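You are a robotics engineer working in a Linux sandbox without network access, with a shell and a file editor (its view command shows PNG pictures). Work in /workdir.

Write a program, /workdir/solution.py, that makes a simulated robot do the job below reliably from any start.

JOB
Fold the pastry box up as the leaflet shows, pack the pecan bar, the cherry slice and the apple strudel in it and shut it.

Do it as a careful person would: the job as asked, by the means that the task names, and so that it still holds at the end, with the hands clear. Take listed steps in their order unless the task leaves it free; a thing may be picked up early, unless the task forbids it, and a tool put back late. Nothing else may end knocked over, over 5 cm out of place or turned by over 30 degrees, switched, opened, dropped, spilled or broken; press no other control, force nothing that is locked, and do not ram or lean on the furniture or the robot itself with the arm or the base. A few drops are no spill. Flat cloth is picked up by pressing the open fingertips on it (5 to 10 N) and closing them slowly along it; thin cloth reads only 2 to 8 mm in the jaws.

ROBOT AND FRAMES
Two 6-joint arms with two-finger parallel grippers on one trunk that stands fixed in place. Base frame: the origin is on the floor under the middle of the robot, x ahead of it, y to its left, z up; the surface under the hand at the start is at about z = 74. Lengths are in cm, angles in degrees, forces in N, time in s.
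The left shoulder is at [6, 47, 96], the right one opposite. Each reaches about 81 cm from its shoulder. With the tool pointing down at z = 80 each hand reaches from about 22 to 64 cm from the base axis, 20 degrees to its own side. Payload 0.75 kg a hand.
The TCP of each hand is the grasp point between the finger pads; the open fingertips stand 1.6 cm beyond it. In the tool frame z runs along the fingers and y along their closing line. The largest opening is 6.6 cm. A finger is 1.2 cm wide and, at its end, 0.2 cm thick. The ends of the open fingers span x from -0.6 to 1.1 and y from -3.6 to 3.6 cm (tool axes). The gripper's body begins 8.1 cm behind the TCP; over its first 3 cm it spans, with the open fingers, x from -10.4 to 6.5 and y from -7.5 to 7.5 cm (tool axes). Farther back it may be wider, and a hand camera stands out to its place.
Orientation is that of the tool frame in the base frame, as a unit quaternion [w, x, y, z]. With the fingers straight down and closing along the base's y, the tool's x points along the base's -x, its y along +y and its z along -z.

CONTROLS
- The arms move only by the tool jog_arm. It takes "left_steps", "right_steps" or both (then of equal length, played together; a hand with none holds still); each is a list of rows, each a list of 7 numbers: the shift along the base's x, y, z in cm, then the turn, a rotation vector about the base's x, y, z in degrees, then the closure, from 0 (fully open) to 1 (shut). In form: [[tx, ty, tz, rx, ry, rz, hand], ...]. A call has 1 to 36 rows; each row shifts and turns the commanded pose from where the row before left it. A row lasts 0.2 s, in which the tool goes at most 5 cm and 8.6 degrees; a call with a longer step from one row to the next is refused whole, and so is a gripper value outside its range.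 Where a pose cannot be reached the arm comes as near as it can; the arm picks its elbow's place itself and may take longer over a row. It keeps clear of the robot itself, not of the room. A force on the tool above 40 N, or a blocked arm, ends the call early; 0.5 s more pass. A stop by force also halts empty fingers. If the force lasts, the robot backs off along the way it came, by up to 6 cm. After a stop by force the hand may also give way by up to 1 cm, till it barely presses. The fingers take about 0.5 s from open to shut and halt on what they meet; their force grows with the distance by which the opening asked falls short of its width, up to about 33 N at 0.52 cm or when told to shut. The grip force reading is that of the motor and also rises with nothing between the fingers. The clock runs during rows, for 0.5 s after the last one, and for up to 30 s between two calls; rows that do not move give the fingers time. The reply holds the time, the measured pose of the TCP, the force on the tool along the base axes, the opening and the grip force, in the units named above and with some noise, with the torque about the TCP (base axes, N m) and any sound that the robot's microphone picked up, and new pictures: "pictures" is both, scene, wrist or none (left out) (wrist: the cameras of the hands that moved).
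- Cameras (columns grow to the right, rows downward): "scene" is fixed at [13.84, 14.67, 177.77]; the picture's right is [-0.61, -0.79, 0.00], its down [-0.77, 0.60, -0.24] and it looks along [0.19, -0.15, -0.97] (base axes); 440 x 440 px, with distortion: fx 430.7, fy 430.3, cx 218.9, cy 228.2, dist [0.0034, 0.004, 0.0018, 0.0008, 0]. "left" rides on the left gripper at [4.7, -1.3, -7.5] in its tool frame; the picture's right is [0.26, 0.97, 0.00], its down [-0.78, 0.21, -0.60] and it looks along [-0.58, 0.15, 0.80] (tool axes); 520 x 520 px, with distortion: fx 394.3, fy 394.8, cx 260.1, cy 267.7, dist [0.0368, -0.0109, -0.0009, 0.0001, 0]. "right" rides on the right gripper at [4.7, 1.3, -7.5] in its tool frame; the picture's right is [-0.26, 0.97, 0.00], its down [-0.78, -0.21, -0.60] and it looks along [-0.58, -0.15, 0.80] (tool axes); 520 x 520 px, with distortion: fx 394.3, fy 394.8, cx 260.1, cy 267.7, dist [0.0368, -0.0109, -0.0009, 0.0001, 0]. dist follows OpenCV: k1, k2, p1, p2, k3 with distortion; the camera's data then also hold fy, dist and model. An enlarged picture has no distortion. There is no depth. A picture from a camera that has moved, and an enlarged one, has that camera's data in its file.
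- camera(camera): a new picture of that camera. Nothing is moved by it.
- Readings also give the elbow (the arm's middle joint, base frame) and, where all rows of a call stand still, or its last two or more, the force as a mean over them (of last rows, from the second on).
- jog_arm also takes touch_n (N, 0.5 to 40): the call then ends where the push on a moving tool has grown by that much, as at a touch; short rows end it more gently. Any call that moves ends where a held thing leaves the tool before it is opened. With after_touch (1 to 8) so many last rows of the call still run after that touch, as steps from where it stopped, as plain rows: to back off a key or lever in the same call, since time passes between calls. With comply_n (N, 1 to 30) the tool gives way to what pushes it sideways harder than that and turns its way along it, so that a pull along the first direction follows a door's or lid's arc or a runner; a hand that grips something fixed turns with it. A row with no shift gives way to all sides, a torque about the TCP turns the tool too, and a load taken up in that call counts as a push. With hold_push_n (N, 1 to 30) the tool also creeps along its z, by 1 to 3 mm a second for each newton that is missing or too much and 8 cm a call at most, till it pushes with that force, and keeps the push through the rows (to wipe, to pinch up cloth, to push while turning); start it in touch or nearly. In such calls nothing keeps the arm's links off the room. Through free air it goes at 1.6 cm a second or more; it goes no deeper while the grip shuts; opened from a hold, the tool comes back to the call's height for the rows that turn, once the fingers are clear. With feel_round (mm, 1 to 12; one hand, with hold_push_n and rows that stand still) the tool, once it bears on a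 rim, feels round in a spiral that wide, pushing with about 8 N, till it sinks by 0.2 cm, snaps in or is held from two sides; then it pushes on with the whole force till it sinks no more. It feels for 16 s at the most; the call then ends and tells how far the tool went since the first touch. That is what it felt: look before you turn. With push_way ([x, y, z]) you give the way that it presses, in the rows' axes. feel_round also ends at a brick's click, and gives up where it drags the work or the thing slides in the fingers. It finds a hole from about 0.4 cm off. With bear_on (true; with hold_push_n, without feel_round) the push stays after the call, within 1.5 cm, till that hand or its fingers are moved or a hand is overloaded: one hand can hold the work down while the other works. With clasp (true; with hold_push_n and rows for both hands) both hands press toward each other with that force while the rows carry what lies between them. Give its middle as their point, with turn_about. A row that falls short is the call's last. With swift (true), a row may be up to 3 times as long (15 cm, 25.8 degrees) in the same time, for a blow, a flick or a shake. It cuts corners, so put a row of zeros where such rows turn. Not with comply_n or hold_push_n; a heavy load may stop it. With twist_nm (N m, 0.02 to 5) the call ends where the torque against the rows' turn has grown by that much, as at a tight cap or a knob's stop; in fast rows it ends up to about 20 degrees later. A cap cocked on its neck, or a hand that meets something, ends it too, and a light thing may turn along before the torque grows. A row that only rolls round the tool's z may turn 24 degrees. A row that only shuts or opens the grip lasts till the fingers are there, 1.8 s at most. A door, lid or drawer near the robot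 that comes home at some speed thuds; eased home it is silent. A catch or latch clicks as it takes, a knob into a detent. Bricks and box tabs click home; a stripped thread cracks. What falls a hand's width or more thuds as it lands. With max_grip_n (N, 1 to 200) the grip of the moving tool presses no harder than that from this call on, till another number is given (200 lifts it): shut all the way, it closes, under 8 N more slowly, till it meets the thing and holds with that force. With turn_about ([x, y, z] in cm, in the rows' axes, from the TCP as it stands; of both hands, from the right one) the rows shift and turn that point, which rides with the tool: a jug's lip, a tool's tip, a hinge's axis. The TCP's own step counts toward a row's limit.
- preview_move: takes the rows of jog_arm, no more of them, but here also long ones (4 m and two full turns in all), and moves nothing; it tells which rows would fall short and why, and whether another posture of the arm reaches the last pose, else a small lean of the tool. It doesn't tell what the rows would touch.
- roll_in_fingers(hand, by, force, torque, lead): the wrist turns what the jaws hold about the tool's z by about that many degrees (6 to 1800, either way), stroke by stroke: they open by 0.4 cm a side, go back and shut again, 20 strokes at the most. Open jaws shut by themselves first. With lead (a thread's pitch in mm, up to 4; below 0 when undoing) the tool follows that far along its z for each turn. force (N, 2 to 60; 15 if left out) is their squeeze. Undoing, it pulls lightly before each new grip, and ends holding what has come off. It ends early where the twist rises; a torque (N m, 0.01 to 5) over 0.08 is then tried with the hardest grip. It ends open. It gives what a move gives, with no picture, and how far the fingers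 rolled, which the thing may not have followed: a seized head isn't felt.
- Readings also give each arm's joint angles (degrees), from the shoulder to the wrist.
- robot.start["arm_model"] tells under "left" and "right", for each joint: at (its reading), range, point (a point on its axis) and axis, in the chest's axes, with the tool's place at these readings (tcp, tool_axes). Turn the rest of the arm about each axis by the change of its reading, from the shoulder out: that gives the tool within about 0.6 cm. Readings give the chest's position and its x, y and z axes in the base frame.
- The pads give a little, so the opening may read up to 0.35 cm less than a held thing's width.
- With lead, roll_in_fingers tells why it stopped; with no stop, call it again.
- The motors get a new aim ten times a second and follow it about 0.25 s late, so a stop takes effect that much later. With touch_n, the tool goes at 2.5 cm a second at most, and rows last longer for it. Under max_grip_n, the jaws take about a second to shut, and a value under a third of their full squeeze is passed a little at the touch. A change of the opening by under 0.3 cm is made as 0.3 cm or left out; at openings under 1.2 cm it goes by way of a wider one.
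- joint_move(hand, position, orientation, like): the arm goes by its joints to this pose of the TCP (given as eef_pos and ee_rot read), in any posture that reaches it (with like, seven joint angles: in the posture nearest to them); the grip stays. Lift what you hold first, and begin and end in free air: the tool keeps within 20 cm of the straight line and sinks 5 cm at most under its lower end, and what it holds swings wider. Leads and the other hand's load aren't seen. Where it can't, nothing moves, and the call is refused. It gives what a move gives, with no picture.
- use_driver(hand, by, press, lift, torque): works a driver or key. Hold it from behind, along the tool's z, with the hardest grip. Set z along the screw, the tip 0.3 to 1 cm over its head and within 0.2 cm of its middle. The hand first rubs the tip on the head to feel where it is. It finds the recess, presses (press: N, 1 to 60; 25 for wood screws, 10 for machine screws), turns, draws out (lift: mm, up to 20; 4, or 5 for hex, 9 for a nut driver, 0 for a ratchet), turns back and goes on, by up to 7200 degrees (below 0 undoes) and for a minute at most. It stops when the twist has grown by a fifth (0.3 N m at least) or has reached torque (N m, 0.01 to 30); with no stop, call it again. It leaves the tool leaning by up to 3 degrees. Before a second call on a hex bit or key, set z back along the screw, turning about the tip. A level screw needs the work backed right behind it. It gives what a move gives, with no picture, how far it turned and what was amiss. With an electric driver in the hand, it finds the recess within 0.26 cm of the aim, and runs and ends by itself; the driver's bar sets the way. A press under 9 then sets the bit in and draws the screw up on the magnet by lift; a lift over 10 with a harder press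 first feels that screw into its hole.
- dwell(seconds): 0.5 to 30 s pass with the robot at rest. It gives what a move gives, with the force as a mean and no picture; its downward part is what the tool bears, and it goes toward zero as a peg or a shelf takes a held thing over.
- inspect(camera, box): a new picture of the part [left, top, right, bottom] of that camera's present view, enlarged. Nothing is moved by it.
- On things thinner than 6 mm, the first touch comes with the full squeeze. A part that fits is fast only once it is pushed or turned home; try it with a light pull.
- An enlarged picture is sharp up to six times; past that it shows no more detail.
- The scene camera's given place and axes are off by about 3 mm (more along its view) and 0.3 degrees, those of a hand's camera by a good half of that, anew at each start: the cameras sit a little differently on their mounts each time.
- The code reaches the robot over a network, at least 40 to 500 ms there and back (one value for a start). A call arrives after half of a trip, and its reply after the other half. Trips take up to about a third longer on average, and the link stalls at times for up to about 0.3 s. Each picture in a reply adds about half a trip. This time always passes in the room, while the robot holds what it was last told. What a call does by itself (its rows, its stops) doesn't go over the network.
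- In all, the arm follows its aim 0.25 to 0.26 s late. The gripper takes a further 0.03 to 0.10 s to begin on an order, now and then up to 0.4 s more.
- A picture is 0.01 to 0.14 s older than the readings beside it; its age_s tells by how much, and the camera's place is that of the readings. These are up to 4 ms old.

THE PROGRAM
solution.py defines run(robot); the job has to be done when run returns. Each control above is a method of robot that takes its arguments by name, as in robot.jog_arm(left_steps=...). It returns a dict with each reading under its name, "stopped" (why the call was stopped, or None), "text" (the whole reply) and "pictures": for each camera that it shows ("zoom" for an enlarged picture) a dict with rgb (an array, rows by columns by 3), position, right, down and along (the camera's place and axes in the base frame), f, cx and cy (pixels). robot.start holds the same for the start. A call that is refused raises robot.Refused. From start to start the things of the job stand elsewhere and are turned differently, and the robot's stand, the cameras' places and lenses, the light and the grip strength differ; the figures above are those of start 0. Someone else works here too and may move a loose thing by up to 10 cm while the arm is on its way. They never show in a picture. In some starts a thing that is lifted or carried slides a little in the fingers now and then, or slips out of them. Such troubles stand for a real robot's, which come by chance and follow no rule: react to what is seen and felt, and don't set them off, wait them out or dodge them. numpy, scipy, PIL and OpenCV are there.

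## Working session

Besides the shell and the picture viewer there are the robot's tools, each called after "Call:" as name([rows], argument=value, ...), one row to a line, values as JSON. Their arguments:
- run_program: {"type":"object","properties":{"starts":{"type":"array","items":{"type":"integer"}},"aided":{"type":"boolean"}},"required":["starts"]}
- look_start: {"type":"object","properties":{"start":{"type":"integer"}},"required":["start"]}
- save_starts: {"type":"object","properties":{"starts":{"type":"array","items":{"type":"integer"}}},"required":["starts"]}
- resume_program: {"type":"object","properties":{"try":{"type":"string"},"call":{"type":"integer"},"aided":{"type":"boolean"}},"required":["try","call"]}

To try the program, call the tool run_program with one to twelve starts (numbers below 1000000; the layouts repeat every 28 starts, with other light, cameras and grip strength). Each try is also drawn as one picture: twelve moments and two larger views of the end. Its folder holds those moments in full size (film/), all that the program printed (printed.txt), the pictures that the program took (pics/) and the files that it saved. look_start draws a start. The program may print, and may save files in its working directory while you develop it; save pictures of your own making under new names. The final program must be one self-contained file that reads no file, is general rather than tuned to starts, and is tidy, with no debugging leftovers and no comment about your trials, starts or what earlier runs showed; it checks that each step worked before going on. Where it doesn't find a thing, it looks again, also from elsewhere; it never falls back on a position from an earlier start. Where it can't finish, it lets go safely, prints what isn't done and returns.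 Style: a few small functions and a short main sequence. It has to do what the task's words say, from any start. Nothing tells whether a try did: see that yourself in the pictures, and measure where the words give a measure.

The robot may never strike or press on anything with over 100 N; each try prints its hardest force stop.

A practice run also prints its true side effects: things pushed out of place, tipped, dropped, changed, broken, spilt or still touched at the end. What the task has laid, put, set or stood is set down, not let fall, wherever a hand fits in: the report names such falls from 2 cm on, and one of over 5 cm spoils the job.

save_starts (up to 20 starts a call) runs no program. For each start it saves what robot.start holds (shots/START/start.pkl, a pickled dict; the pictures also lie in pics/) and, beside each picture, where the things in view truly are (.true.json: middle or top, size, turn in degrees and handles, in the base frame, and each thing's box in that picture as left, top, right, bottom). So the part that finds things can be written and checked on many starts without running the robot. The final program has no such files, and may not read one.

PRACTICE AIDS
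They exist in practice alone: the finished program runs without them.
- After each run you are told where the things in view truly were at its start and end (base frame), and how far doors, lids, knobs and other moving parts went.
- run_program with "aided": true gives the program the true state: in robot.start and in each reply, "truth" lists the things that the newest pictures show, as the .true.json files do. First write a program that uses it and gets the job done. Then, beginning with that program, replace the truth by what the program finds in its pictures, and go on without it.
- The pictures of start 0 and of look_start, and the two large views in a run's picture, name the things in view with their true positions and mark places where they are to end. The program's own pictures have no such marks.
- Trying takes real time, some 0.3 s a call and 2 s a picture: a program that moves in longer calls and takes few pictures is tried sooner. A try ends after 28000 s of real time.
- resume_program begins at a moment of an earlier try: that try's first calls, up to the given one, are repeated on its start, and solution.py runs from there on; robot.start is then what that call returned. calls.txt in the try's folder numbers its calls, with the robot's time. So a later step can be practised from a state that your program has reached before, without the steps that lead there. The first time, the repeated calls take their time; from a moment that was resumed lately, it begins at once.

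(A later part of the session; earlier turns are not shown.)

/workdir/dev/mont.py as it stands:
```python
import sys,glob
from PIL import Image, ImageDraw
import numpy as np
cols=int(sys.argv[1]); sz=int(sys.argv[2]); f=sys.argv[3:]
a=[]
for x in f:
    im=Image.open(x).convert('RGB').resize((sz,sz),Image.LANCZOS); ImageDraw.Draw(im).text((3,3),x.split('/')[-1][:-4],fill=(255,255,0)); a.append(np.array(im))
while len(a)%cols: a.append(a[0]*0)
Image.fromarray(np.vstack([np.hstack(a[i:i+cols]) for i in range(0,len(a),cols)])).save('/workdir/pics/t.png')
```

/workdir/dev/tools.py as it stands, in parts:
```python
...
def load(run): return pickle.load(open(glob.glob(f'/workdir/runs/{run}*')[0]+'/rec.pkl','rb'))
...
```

```bash
cd /workdir/dev; R=../runs/116_start143; python3 - <<'E'
import glob
fs=sorted(glob.glob('/workdir/runs/116_start143/pics/*.png'),key=lambda f:int(f.split('/')[-1].split('_')[0]))
open('/tmp/fs','w').write(' '.join(fs[-30:-6]))
E
python3 mont.py 6 260 $(cat /tmp/fs); tail -150 $R/calls.txt | head -95 | sed 's/ s jog_arm//' | tr '\n' ';'
```

```text
970 1831.8;971 1832.8 s joint_move;972 1833.8;973 1835.2;974 1837.1;975 1838.9;976 1839.9;977 1841.9;978 1842.9;979 1847.6;980 1849.2;981 1849.5 s camera;982 1851.2;983 1851.5 s camera;984 1857.6;985 1859.2;986 1860.2;987 1861.2;988 1862.2;989 1862.4 s camera;990 1864.8;991 1867.6;992 1869.6;993 1870.7;994 1871.0 s camera;995 1872.8;996 1874.6;997 1875.8;998 1877.6;999 1878.6;1000 1880.6;1001 1881.6;1002 1886.8;1003 1888.4;1004 1888.7 s camera;1005 1892.1;1006 1892.3 s camera;1007 1895.2;1008 1895.4 s camera;1009 1897.8;1010 1898.1 s camera;1011 1901.2;1012 1901.5 s camera;1013 1906.0;1014 1907.7;1015 1908.6;1016 1908.9 s camera;1017 1911.3;1018 1914.1;1019 1916.1;1020 1917.0;1021 1917.3 s camera;1022 1919.2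;1023 1920.2;1024 1921.2;1025 1922.2;1026 1924.1;1027 1926.5;1028 1928.3;1029 1929.3;1030 1931.3;1031 1932.5;1032 1935.7;1033 1937.3;1034 1937.6 s camera;1035 1941.0;1036 1941.3 s camera;1037 1944.0;1038 1944.3 s camera;1039 1946.6;1040 1946.9 s camera;1041 1949.4;1042 1949.7 s camera;1043 1952.6;1044 1952.9 s camera;1045 1955.5;1046 1955.7 s camera;1047 1959.2;1048 1959.5 s camera;1049 1962.0;1050 1962.3 s camera;1051 1965.8;1052 1966.2 s camera;1053 1968.9;1054 1969.2 s camera;1055 1971.5;1056 1971.8 s camera;1057 1974.8;1058 1975.1 s camera;1059 1978.7;1060 1979.7 s joint_move;1061 1982.6;1062 1982.9 s camera;1063 1987.8;1064 1990.9;
```

View /workdir/pics/t.png

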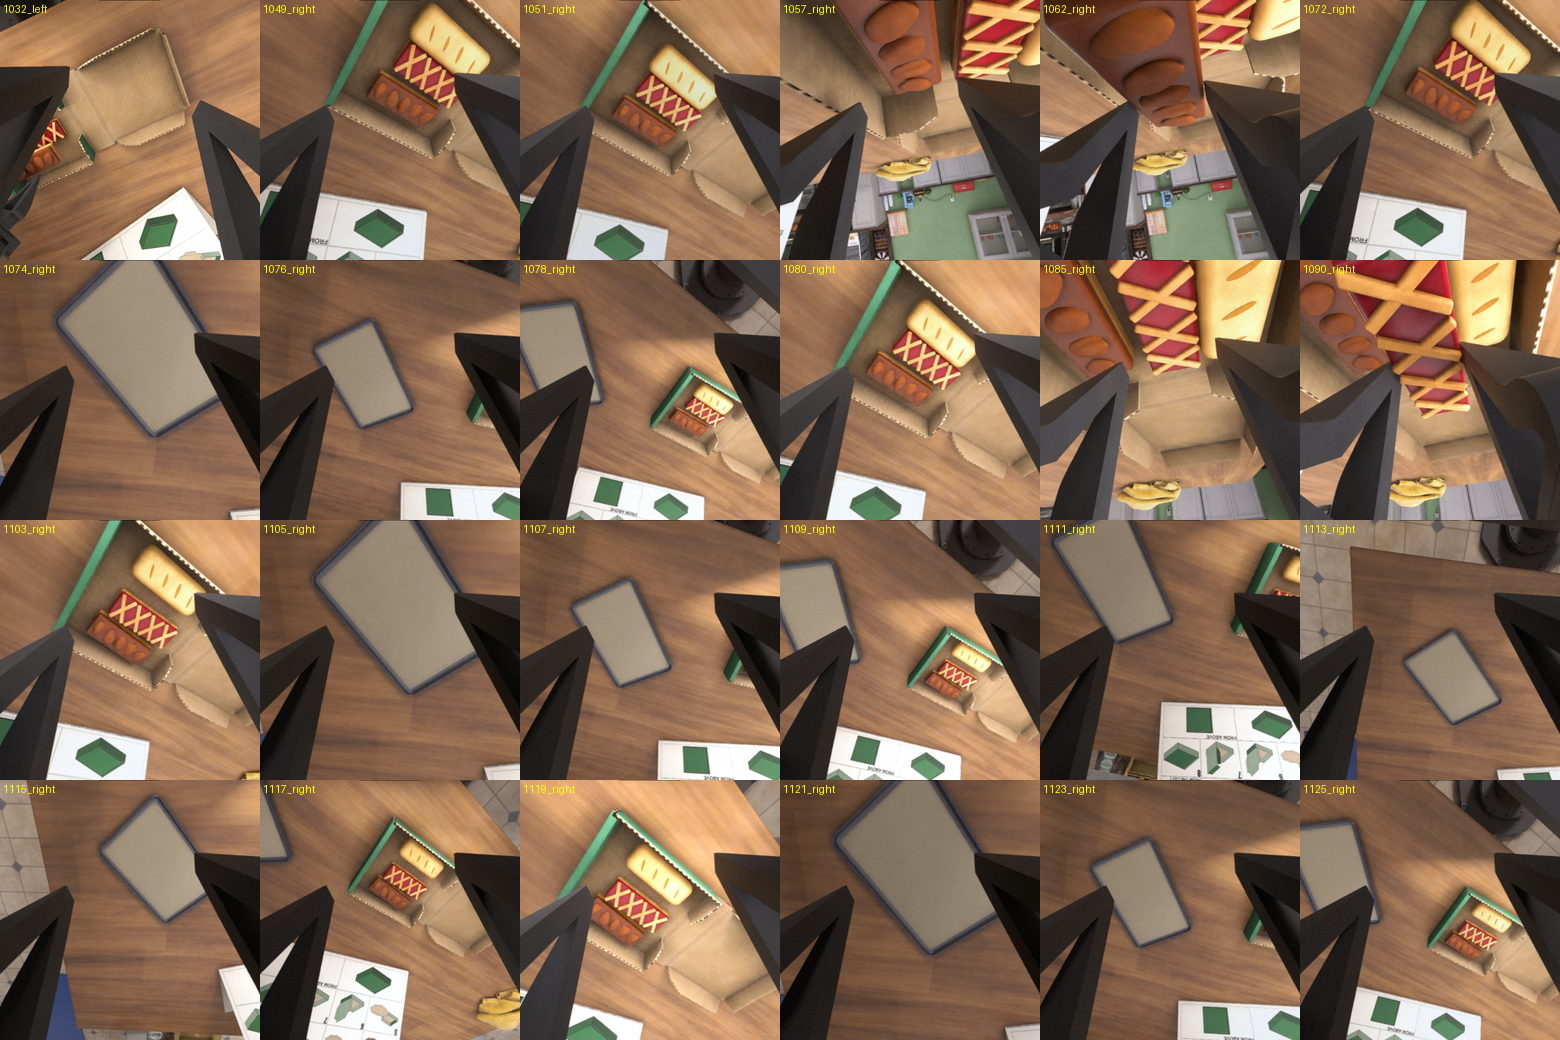

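```bash
cd /workdir/dev; R=../runs/116_start143; python3 - <<'E'
import glob
fs=sorted(glob.glob('/workdir/runs/116_start143/pics/*.png'),key=lambda f:int(f.split('/')[-1].split('_')[0]))
open('/tmp/fs','w').write(' '.join(fs[-53:-29])); print([f.split('/')[-1][:-4] for f in fs[-8:]])
E
python3 mont.py 6 260 $(cat /tmp/fs); grep camera $R/calls.txt | tail -56 | sed 's/ s camera//' | tr '\n' ';'
```

```text
['1123_right', '1125_right', '1127_right', '1131_left', '1134_right', '1143_left', '1185_left', '1189_right']
894 1703.9;896 1707.7;898 1710.2;900 1712.9;902 1716.0;904 1718.8;906 1722.5;908 1725.2;910 1727.0;912 1730.6;914 1733.1;916 1735.9;918 1739.6;920 1743.9;922 1746.7;924 1750.4;926 1753.3;937 1771.6;940 1778.6;943 1785.4;945 1788.9;947 1792.0;949 1794.6;951 1798.2;957 1808.6;962 1817.3;964 1820.6;981 1849.5;983 1851.5;989 1862.4;994 1871.0;1004 1888.7;1006 1892.3;1008 1895.4;1010 1898.1;1012 1901.5;1016 1908.9;1021 1917.3;1034 1937.6;1036 1941.3;1038 1944.3;1040 1946.9;1042 1949.7;1044 1952.9;1046 1955.7;1048 1959.5;1050 1962.3;1052 1966.2;1054 1969.2;1056 1971.8;1058 1975.1;1062 1982.9;1065 1991.1;1073 2011.6;1114 2118.4;1118 2128.5;
```

View /workdir/pics/t.png

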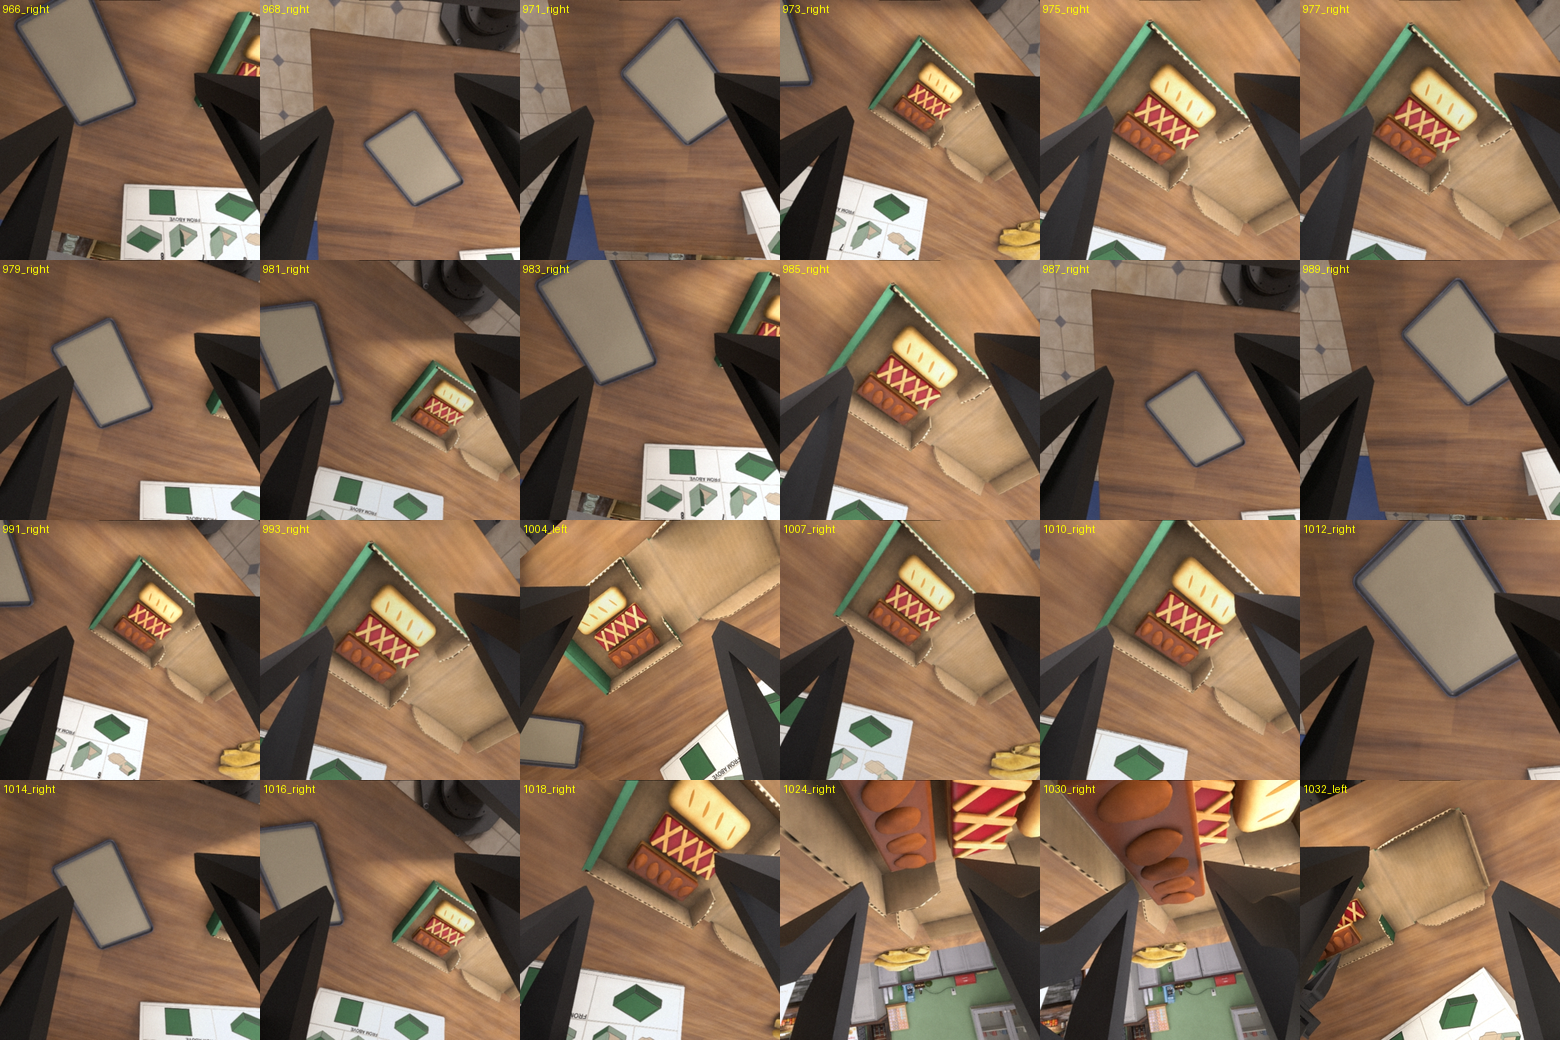

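```bash
cd /workdir/dev; R=../runs/116_start143; python3 - <<'E'
import glob
fs=sorted(glob.glob('/workdir/runs/116_start143/pics/*.png'),key=lambda f:int(f.split('/')[-1].split('_')[0]))
open('/tmp/fs','w').write(' '.join(fs[-71:-53]))
E
python3 mont.py 6 260 $(cat /tmp/fs); sed -n '835,900p' $R/calls.txt | sed 's/ s jog_arm//' | tr '\n' ';'
```

```text
835 1605.2;836 1607.4;837 1614.0;838 1615.8;839 1616.7;840 1618.7;841 1619.7 s joint_move;842 1621.7;843 1623.3;844 1623.6 s camera;845 1627.0;846 1627.3 s camera;847 1629.7;848 1629.9 s camera;849 1632.5;850 1632.8 s camera;851 1635.9;852 1636.2 s camera;853 1640.2;854 1640.5 s camera;855 1643.1;856 1643.4 s camera;857 1647.0;858 1647.2 s camera;859 1649.8;860 1650.1 s camera;861 1651.8;862 1652.1 s camera;863 1655.5;864 1656.0 s camera;865 1658.5;866 1658.8 s camera;867 1661.4;868 1661.7 s camera;869 1664.8;870 1665.1 s camera;871 1666.9;872 1667.2 s camera;873 1670.3;874 1671.9;875 1672.9;876 1673.2 s camera;877 1675.5;878 1682.5;879 1684.5;880 1685.7;881 1686.0 s camera;882 1687.9;883 1688.9;884 1689.9;885 1690.9;886 1692.7;887 1693.9;888 1695.5;889 1696.5;890 1698.5;891 1699.5;892 1701.7;893 1703.7;894 1703.9 s camera;895 1707.4;896 1707.7 s camera;897 1709.9;898 1710.2 s camera;899 1712.6;900 1712.9 s camera;
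```

View /workdir/pics/t.png

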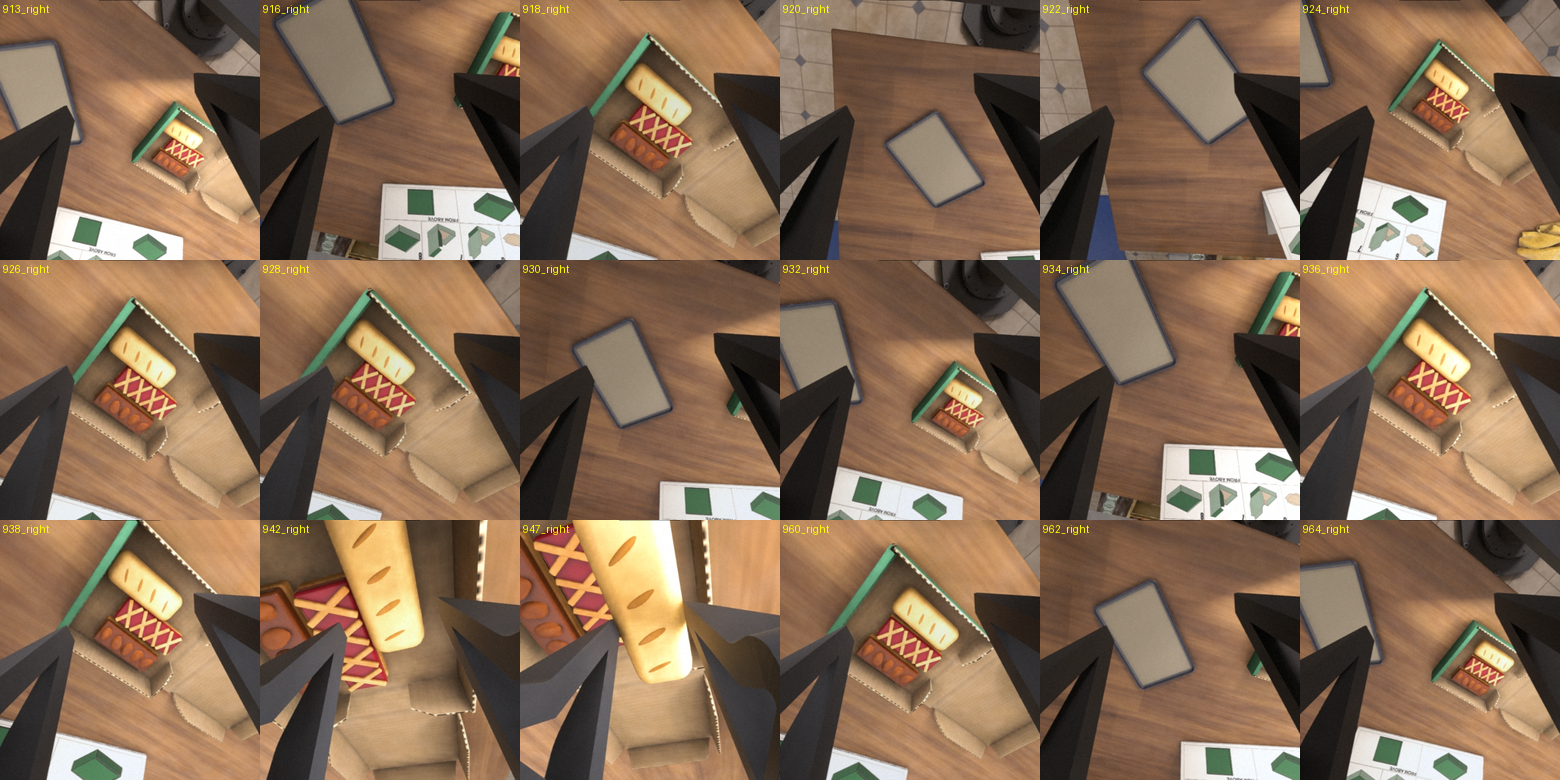

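```bash
cd /workdir/dev; R=../runs/116_start143; python3 - <<'E'
import glob
fs=sorted(glob.glob('/workdir/runs/116_start143/pics/*.png'),key=lambda f:int(f.split('/')[-1].split('_')[0]))
open('/tmp/fs','w').write(' '.join(fs[-86:-71]))
E
python3 mont.py 5 300 $(cat /tmp/fs); sed -n '775,844p' $R/calls.txt | sed 's/ s jog_arm//' | tr '\n' ';'; grep -h -i -o 'left the tool[^.]*\|slip[^.]*\|thud[^.]*\|let go[^.]*' ../runs/*/log.txt | cut -c1-100 | sort | uniq -c | sort -rn | head
```

```text
775 1491.9;776 1492.9;777 1493.9;778 1494.2 s camera;779 1496.6;780 1500.4;781 1502.8;782 1509.6;783 1509.9 s camera;784 1513.0;785 1513.3 s camera;786 1516.4;787 1518.2;788 1519.2;789 1520.2;790 1521.2;791 1522.9;792 1524.2;793 1525.9;794 1526.9;795 1528.9;796 1529.9;797 1533.6;798 1535.2;799 1535.5 s camera;800 1538.8;801 1539.1 s camera;802 1545.1;803 1546.7;804 1547.7;805 1548.7;806 1549.6;807 1549.9 s camera;808 1552.3;809 1556.6;810 1558.8;811 1563.6;812 1563.8 s camera;813 1566.1;814 1567.1;815 1568.1;816 1569.1;817 1570.9;818 1573.3;819 1575.1;820 1576.1;821 1578.1;822 1579.4;823 1582.2;824 1583.8;825 1584.1 s camera;826 1587.6;827 1587.9 s camera;828 1589.8;829 1590.1 s camera;830 1595.9;831 1597.5;832 1598.5;833 1598.8 s camera;834 1601.1;835 1605.2;836 1607.4;837 1614.0;838 1615.8;839 1616.7;840 1618.7;841 1619.7 s joint_move;842 1621.7;843 1623.3;844 1623.6 s camera;     22 left the tool; the commanded pose is now the  stopped in row 6 (left hand): the held thing left the 
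     12 left the tool; the commanded pose is now the stopped in row 1 (right hand): the held thing left the 
     11 left the tool; the commanded pose is now th stopped in row 12 (right hand): the held thing left the 
     10 left the tool; the commanded pose is now the stopped in row 4 (right hand): the held thing left the 
      7 left the tool; the commanded pose is now the stopped in row 6 (right hand): the held thing left the 
      5 left the tool; the commanded pose is now the  stopped in row 5 (left hand): the held thing left the 
      4 left the tool; the commanded pose is now the stopped in row 5 (right hand): the held thing left the 
      3 left the tool; the commanded pose is now the stopped in row 7 (right hand): the held thing left the 
      3 left the tool; the commanded pose is now the  stopped in row 3 (left hand): the held thing left the 
      1 thud, thud, thud
```

View /workdir/pics/t.png

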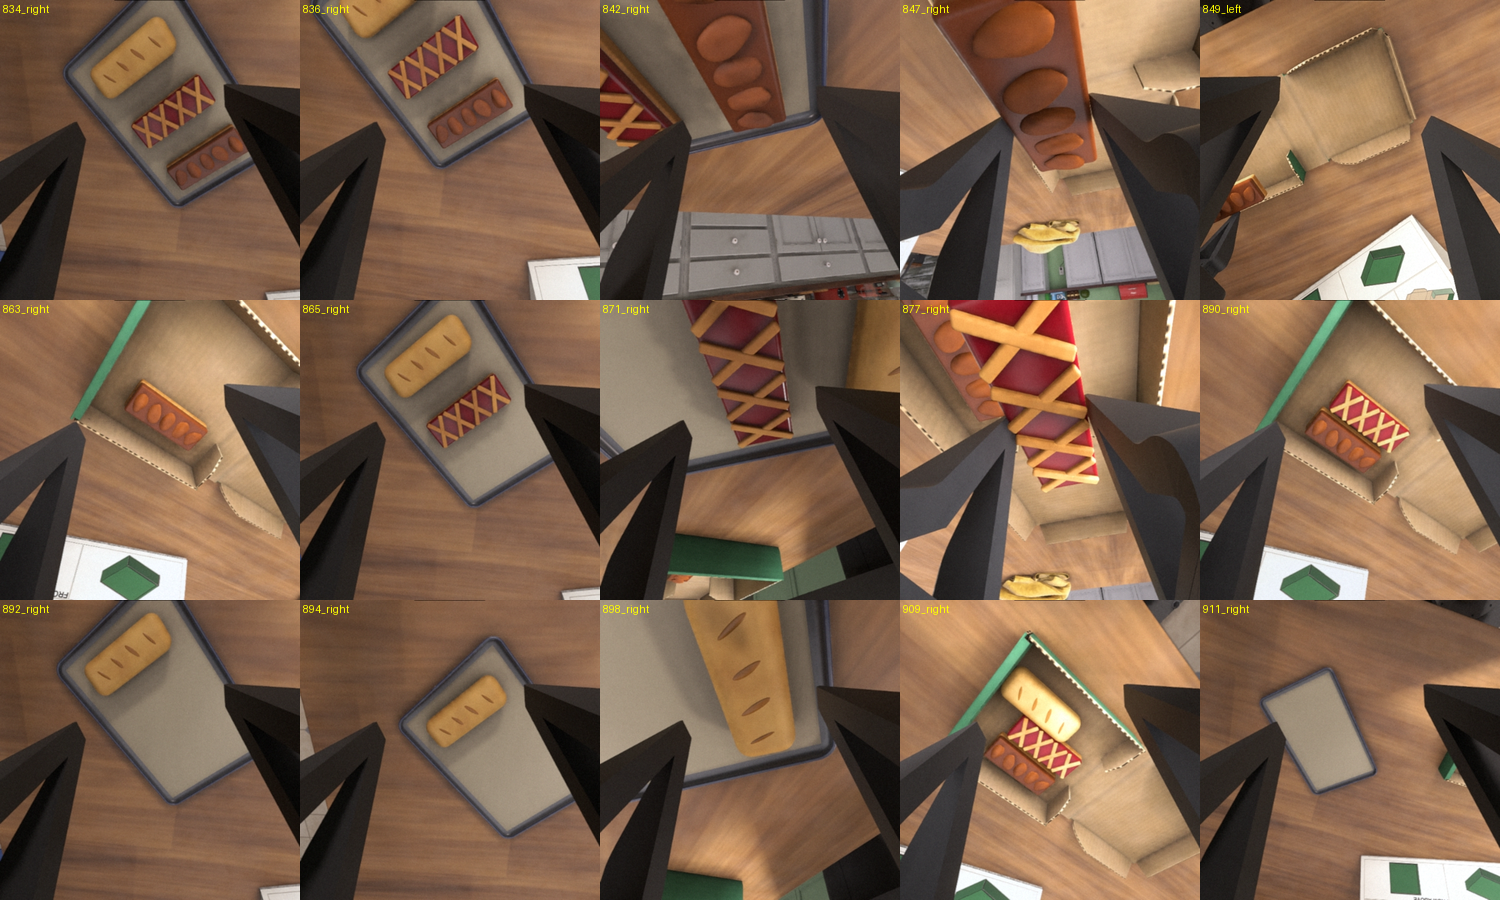

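```bash
cd /workdir/dev; for f in ../runs/*/log.txt; do awk -v f=$f '/==== crease_lid|spot pecan/{on=1} /==== pack_pastries/{on=0} on&&/left the tool|slid/{print f, substr($0,1,150)}' $f; done | head -30; awk '/==== crease_lid/,/==== pack_pastries/' ../runs/114_start124/log.txt | cut -c1-150 | tail -32; python3 - <<'E'
import pickle
R=pickle.load(open('/workdir/runs/114_start124/replies.pkl','rb'))
for k in range(795,817):
    for t in R[k].get('truth') or []:
        if t['name']=='apple strudel': print(k,t); break
    else: continue
    break
E
```

```text
../runs/092_start7/log.txt 802r 23.0,-16.0,5.1 e-0.1,0.2,-3.3 F-8,-6,0 w0.82/0   stopped in row 4 (right hand): the held thing left the tool; the commanded pose is now the stopp
../runs/092_start7/log.txt 819r 23.2,-15.3,5.3 e-0.1,-0.0,-3.2 F-11,-8,1 w0.95/0   stopped in row 4 (right hand): the held thing left the tool; the commanded pose is now the sto
../runs/092_start7/log.txt 836r 23.5,-14.8,5.8 e-0.0,-0.0,-2.7 F-14,-11,-0 w0.29/0   stopped in row 4 (right hand): the held thing left the tool; the commanded pose is now the s
../runs/092_start7/log.txt 892r 23.5,-14.8,4.7 e-0.2,-0.4,-3.8 F4,5,1 w1.13/0   stopped in row 4 (right hand): the held thing left the tool; the commanded pose is now the stoppe
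../runs/096_start44/log.txt 832r 16.2,-34.9,8.4 e0.2,0.1,0.0 F3,1,-0 w2.02/0   stopped in row 6 (right hand): the held thing left the tool; the commanded pose is now the stopped 
../runs/097_start29/log.txt 811r 25.1,-17.2,5.4 e-0.3,-0.3,-2.7 F-10,-3,1 w1.24/0   stopped in row 5 (right hand): the held thing left the tool; the commanded pose is now the sto
../runs/097_start35/log.txt 1142r 23.3,-13.3,4.9 e-0.2,-0.0,-6.0 F-5,-6,1 w1.29/0   stopped in row 4 (right hand): the held thing left the tool; the commanded pose is now the sto
../runs/097_start35/log.txt 1325r 20.9,-14.8,3.1 e0.6,-0.1,1.0 F-1,-0,0 w0.65/0   stopped in row 7 (right hand): the held thing left the tool; the commanded pose is now the stopp
../runs/098_start29/log.txt 751r 25.1,-16.9,4.6 e-0.3,-0.1,-3.5 F1,1,-0 w1.34/0   stopped in row 4 (right hand): the held thing left the tool; the commanded pose is now the stopp
../runs/098_start35/log.txt 841r 6.2,-5.2,10.9 e10.6,-5.4,-0.3 F4,5,1 w0.82/0   stopped in row 24 (right hand): the held thing left the tool; the commanded pose is now th stopped
../runs/100_start85/log.txt 845r 24.3,-16.7,5.5 e-0.4,-0.0,-2.6 F-2,-1,1 w1.00/0   stopped in row 5 (right hand): the held thing left the tool; the commanded pose is now the stop
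../runs/100_start85/log.txt 863r 24.2,-17.2,6.3 e-0.2,-0.1,-1.9 F-4,-2,-1 w1.27/0   stopped in row 5 (right hand): the held thing left the tool; the commanded pose is now the sto
../runs/102_start113/log.txt 784r 24.9,-16.9,5.9 e-0.1,0.1,-2.2 F-3,-0,0 w1.18/0   stopped in row 5 (right hand): the held thing left the tool; the commanded pose is now the stopp
../runs/102_start113/log.txt 802r 9.9,-4.8,7.5 e5.9,-5.3,-0.7 F3,3,-0 w1.26/0   stopped in row 7 (right hand): the held thing left the tool; the commanded pose is now the stopped 
../runs/114_start133/log.txt 792r 5.0,-25.6,8.4 e0.1,-0.0,-1.1 F-3,-1,-1 w1.05/0   stopped in row 7 (right hand): the held thing left the tool; the commanded pose is now the stopp
787r 0.2,0.9,1.7 e-0.4,0.5,0.4 F-8,-14,4 w4.06/0   
788r 0.2,0.9,1.7 e-0.4,0.5,0.4 F-7,-14,3 w4.06/0   
789r 0.5,0.4,8.9 e-0.1,0.0,-0.5 F1,1,-5 w4.06/0   
790r 0.6,0.5,12.2 e0.0,0.1,-0.1 F-2,-2,-5 w4.06/0   
791r -3.4,-7.6,16.8 e-0.0,0.3,-0.2 F9,18,-0 w4.06/0   
792r -3.5,-7.7,16.7 e-0.1,0.2,-0.3 F9,18,0 w6.57/0   
   spot cherry slice 0.84 [40.24  8.28] 174 err [-0.2 -0.2] 1 z75.4 tilt0
794r -1.9,-26.6,19.0 e0.0,0.3,-0.1 F8,9,-0 w6.57/0   
   spot apple strudel 0.64 [ 32.25 -11.25] 130 err [-0.1 -0.4] -2 z75.8 tilt0
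796r -7.5,-22.7,19.1 e-0.3,0.3,-0.0 F-6,-10,-2 w6.57/0   
   spot apple strudel 0.9 [ 32.25 -11.  ] 132 err [-0.1 -0.2] 0 z75.8 tilt0
798r -8.1,-22.2,10.3 e-0.0,0.2,0.2 F4,9,-2 w6.57/0   
   spot apple strudel 0.85 [ 32.5  -10.75] 132 err [0.1 0.1] 0 z75.8 tilt0
800r -5.2,-18.8,5.6 e-0.0,0.3,0.2 F-3,-7,2 w5.95/0   
801r -5.2,-18.9,5.6 e0.1,0.3,0.1 F5,8,-4 w5.95/0   
802r -5.3,-19.2,5.3 e-0.1,-0.1,-0.2 F5,8,-5 w5.95/0   
803r -5.2,-19.2,1.9 e-0.0,-0.1,-0.1 F0,3,3 w5.95/0   
804r -5.3,-19.5,1.6 e-0.1,-0.4,-0.3 F-2,-5,5 w3.42/6   
805r -5.2,-19.4,8.9 e-0.0,-0.2,-0.3 F-0,1,-9 w3.41/5   
806r -4.4,0.1,9.0 e-0.0,-0.3,-0.2 F-8,-18,-1 w3.41/5   
807   look58 q=0.64 92 [91, 92, 92, 92] step [ 0.1  0.2  0.1  0.1 -0.  -0. ] err [-0.1 -0.2 -0.2] top=89±1(87) inner=90±1(92) flap=95±0(93)
808r -4.4,0.4,5.0 e0.0,0.0,0.0 F1,2,3 w3.41/5   
809r -4.4,0.4,2.2 e-0.0,0.0,0.0 F2,4,2 w3.41/5   
810r -4.5,0.3,1.6 e-0.1,-0.1,-0.2 F-2,-5,3 w3.41/5   
811r -4.4,0.4,1.6 e-0.0,0.0,-0.2 F1,5,2 w4.11/0   
812r -4.4,0.4,1.6 e-0.0,0.0,-0.2 F2,4,2 w4.11/0   
813r -4.4,0.2,9.1 e0.0,-0.1,-0.8 F0,1,-6 w4.11/0   
814r -4.4,0.2,11.6 e-0.0,-0.2,-0.7 F-1,1,-5 w4.11/0   
815r -7.3,-7.6,17.0 e0.1,-0.0,-0.5 F8,19,0 w4.11/0   
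816r -7.3,-7.7,17.0 e0.1,-0.1,-0.5 F8,19,1 w6.60/0   
   spot apple strudel 0.67 [35.99  8.94] 174 err [0.3 0.2] 1 z75.7 tilt0
==== pack_pastries call 817 t=1440.0 front=89.4 top=86.6 inner=92.4 flap=93.4 left=89.0 LFE=89.6 LBE=92.7 LW=87.6 right=89.0 RFE=89.6 RBE=93.2 RW=68.5
795 {'name': 'apple strudel', 'centre': [32.4, -10.8, 75.8], 'size': [4.0, 10.0, 2.8], 'yaw': 132.0, 'tilt': 0, 'foot_top_z': [74.4, 77.2]}
```

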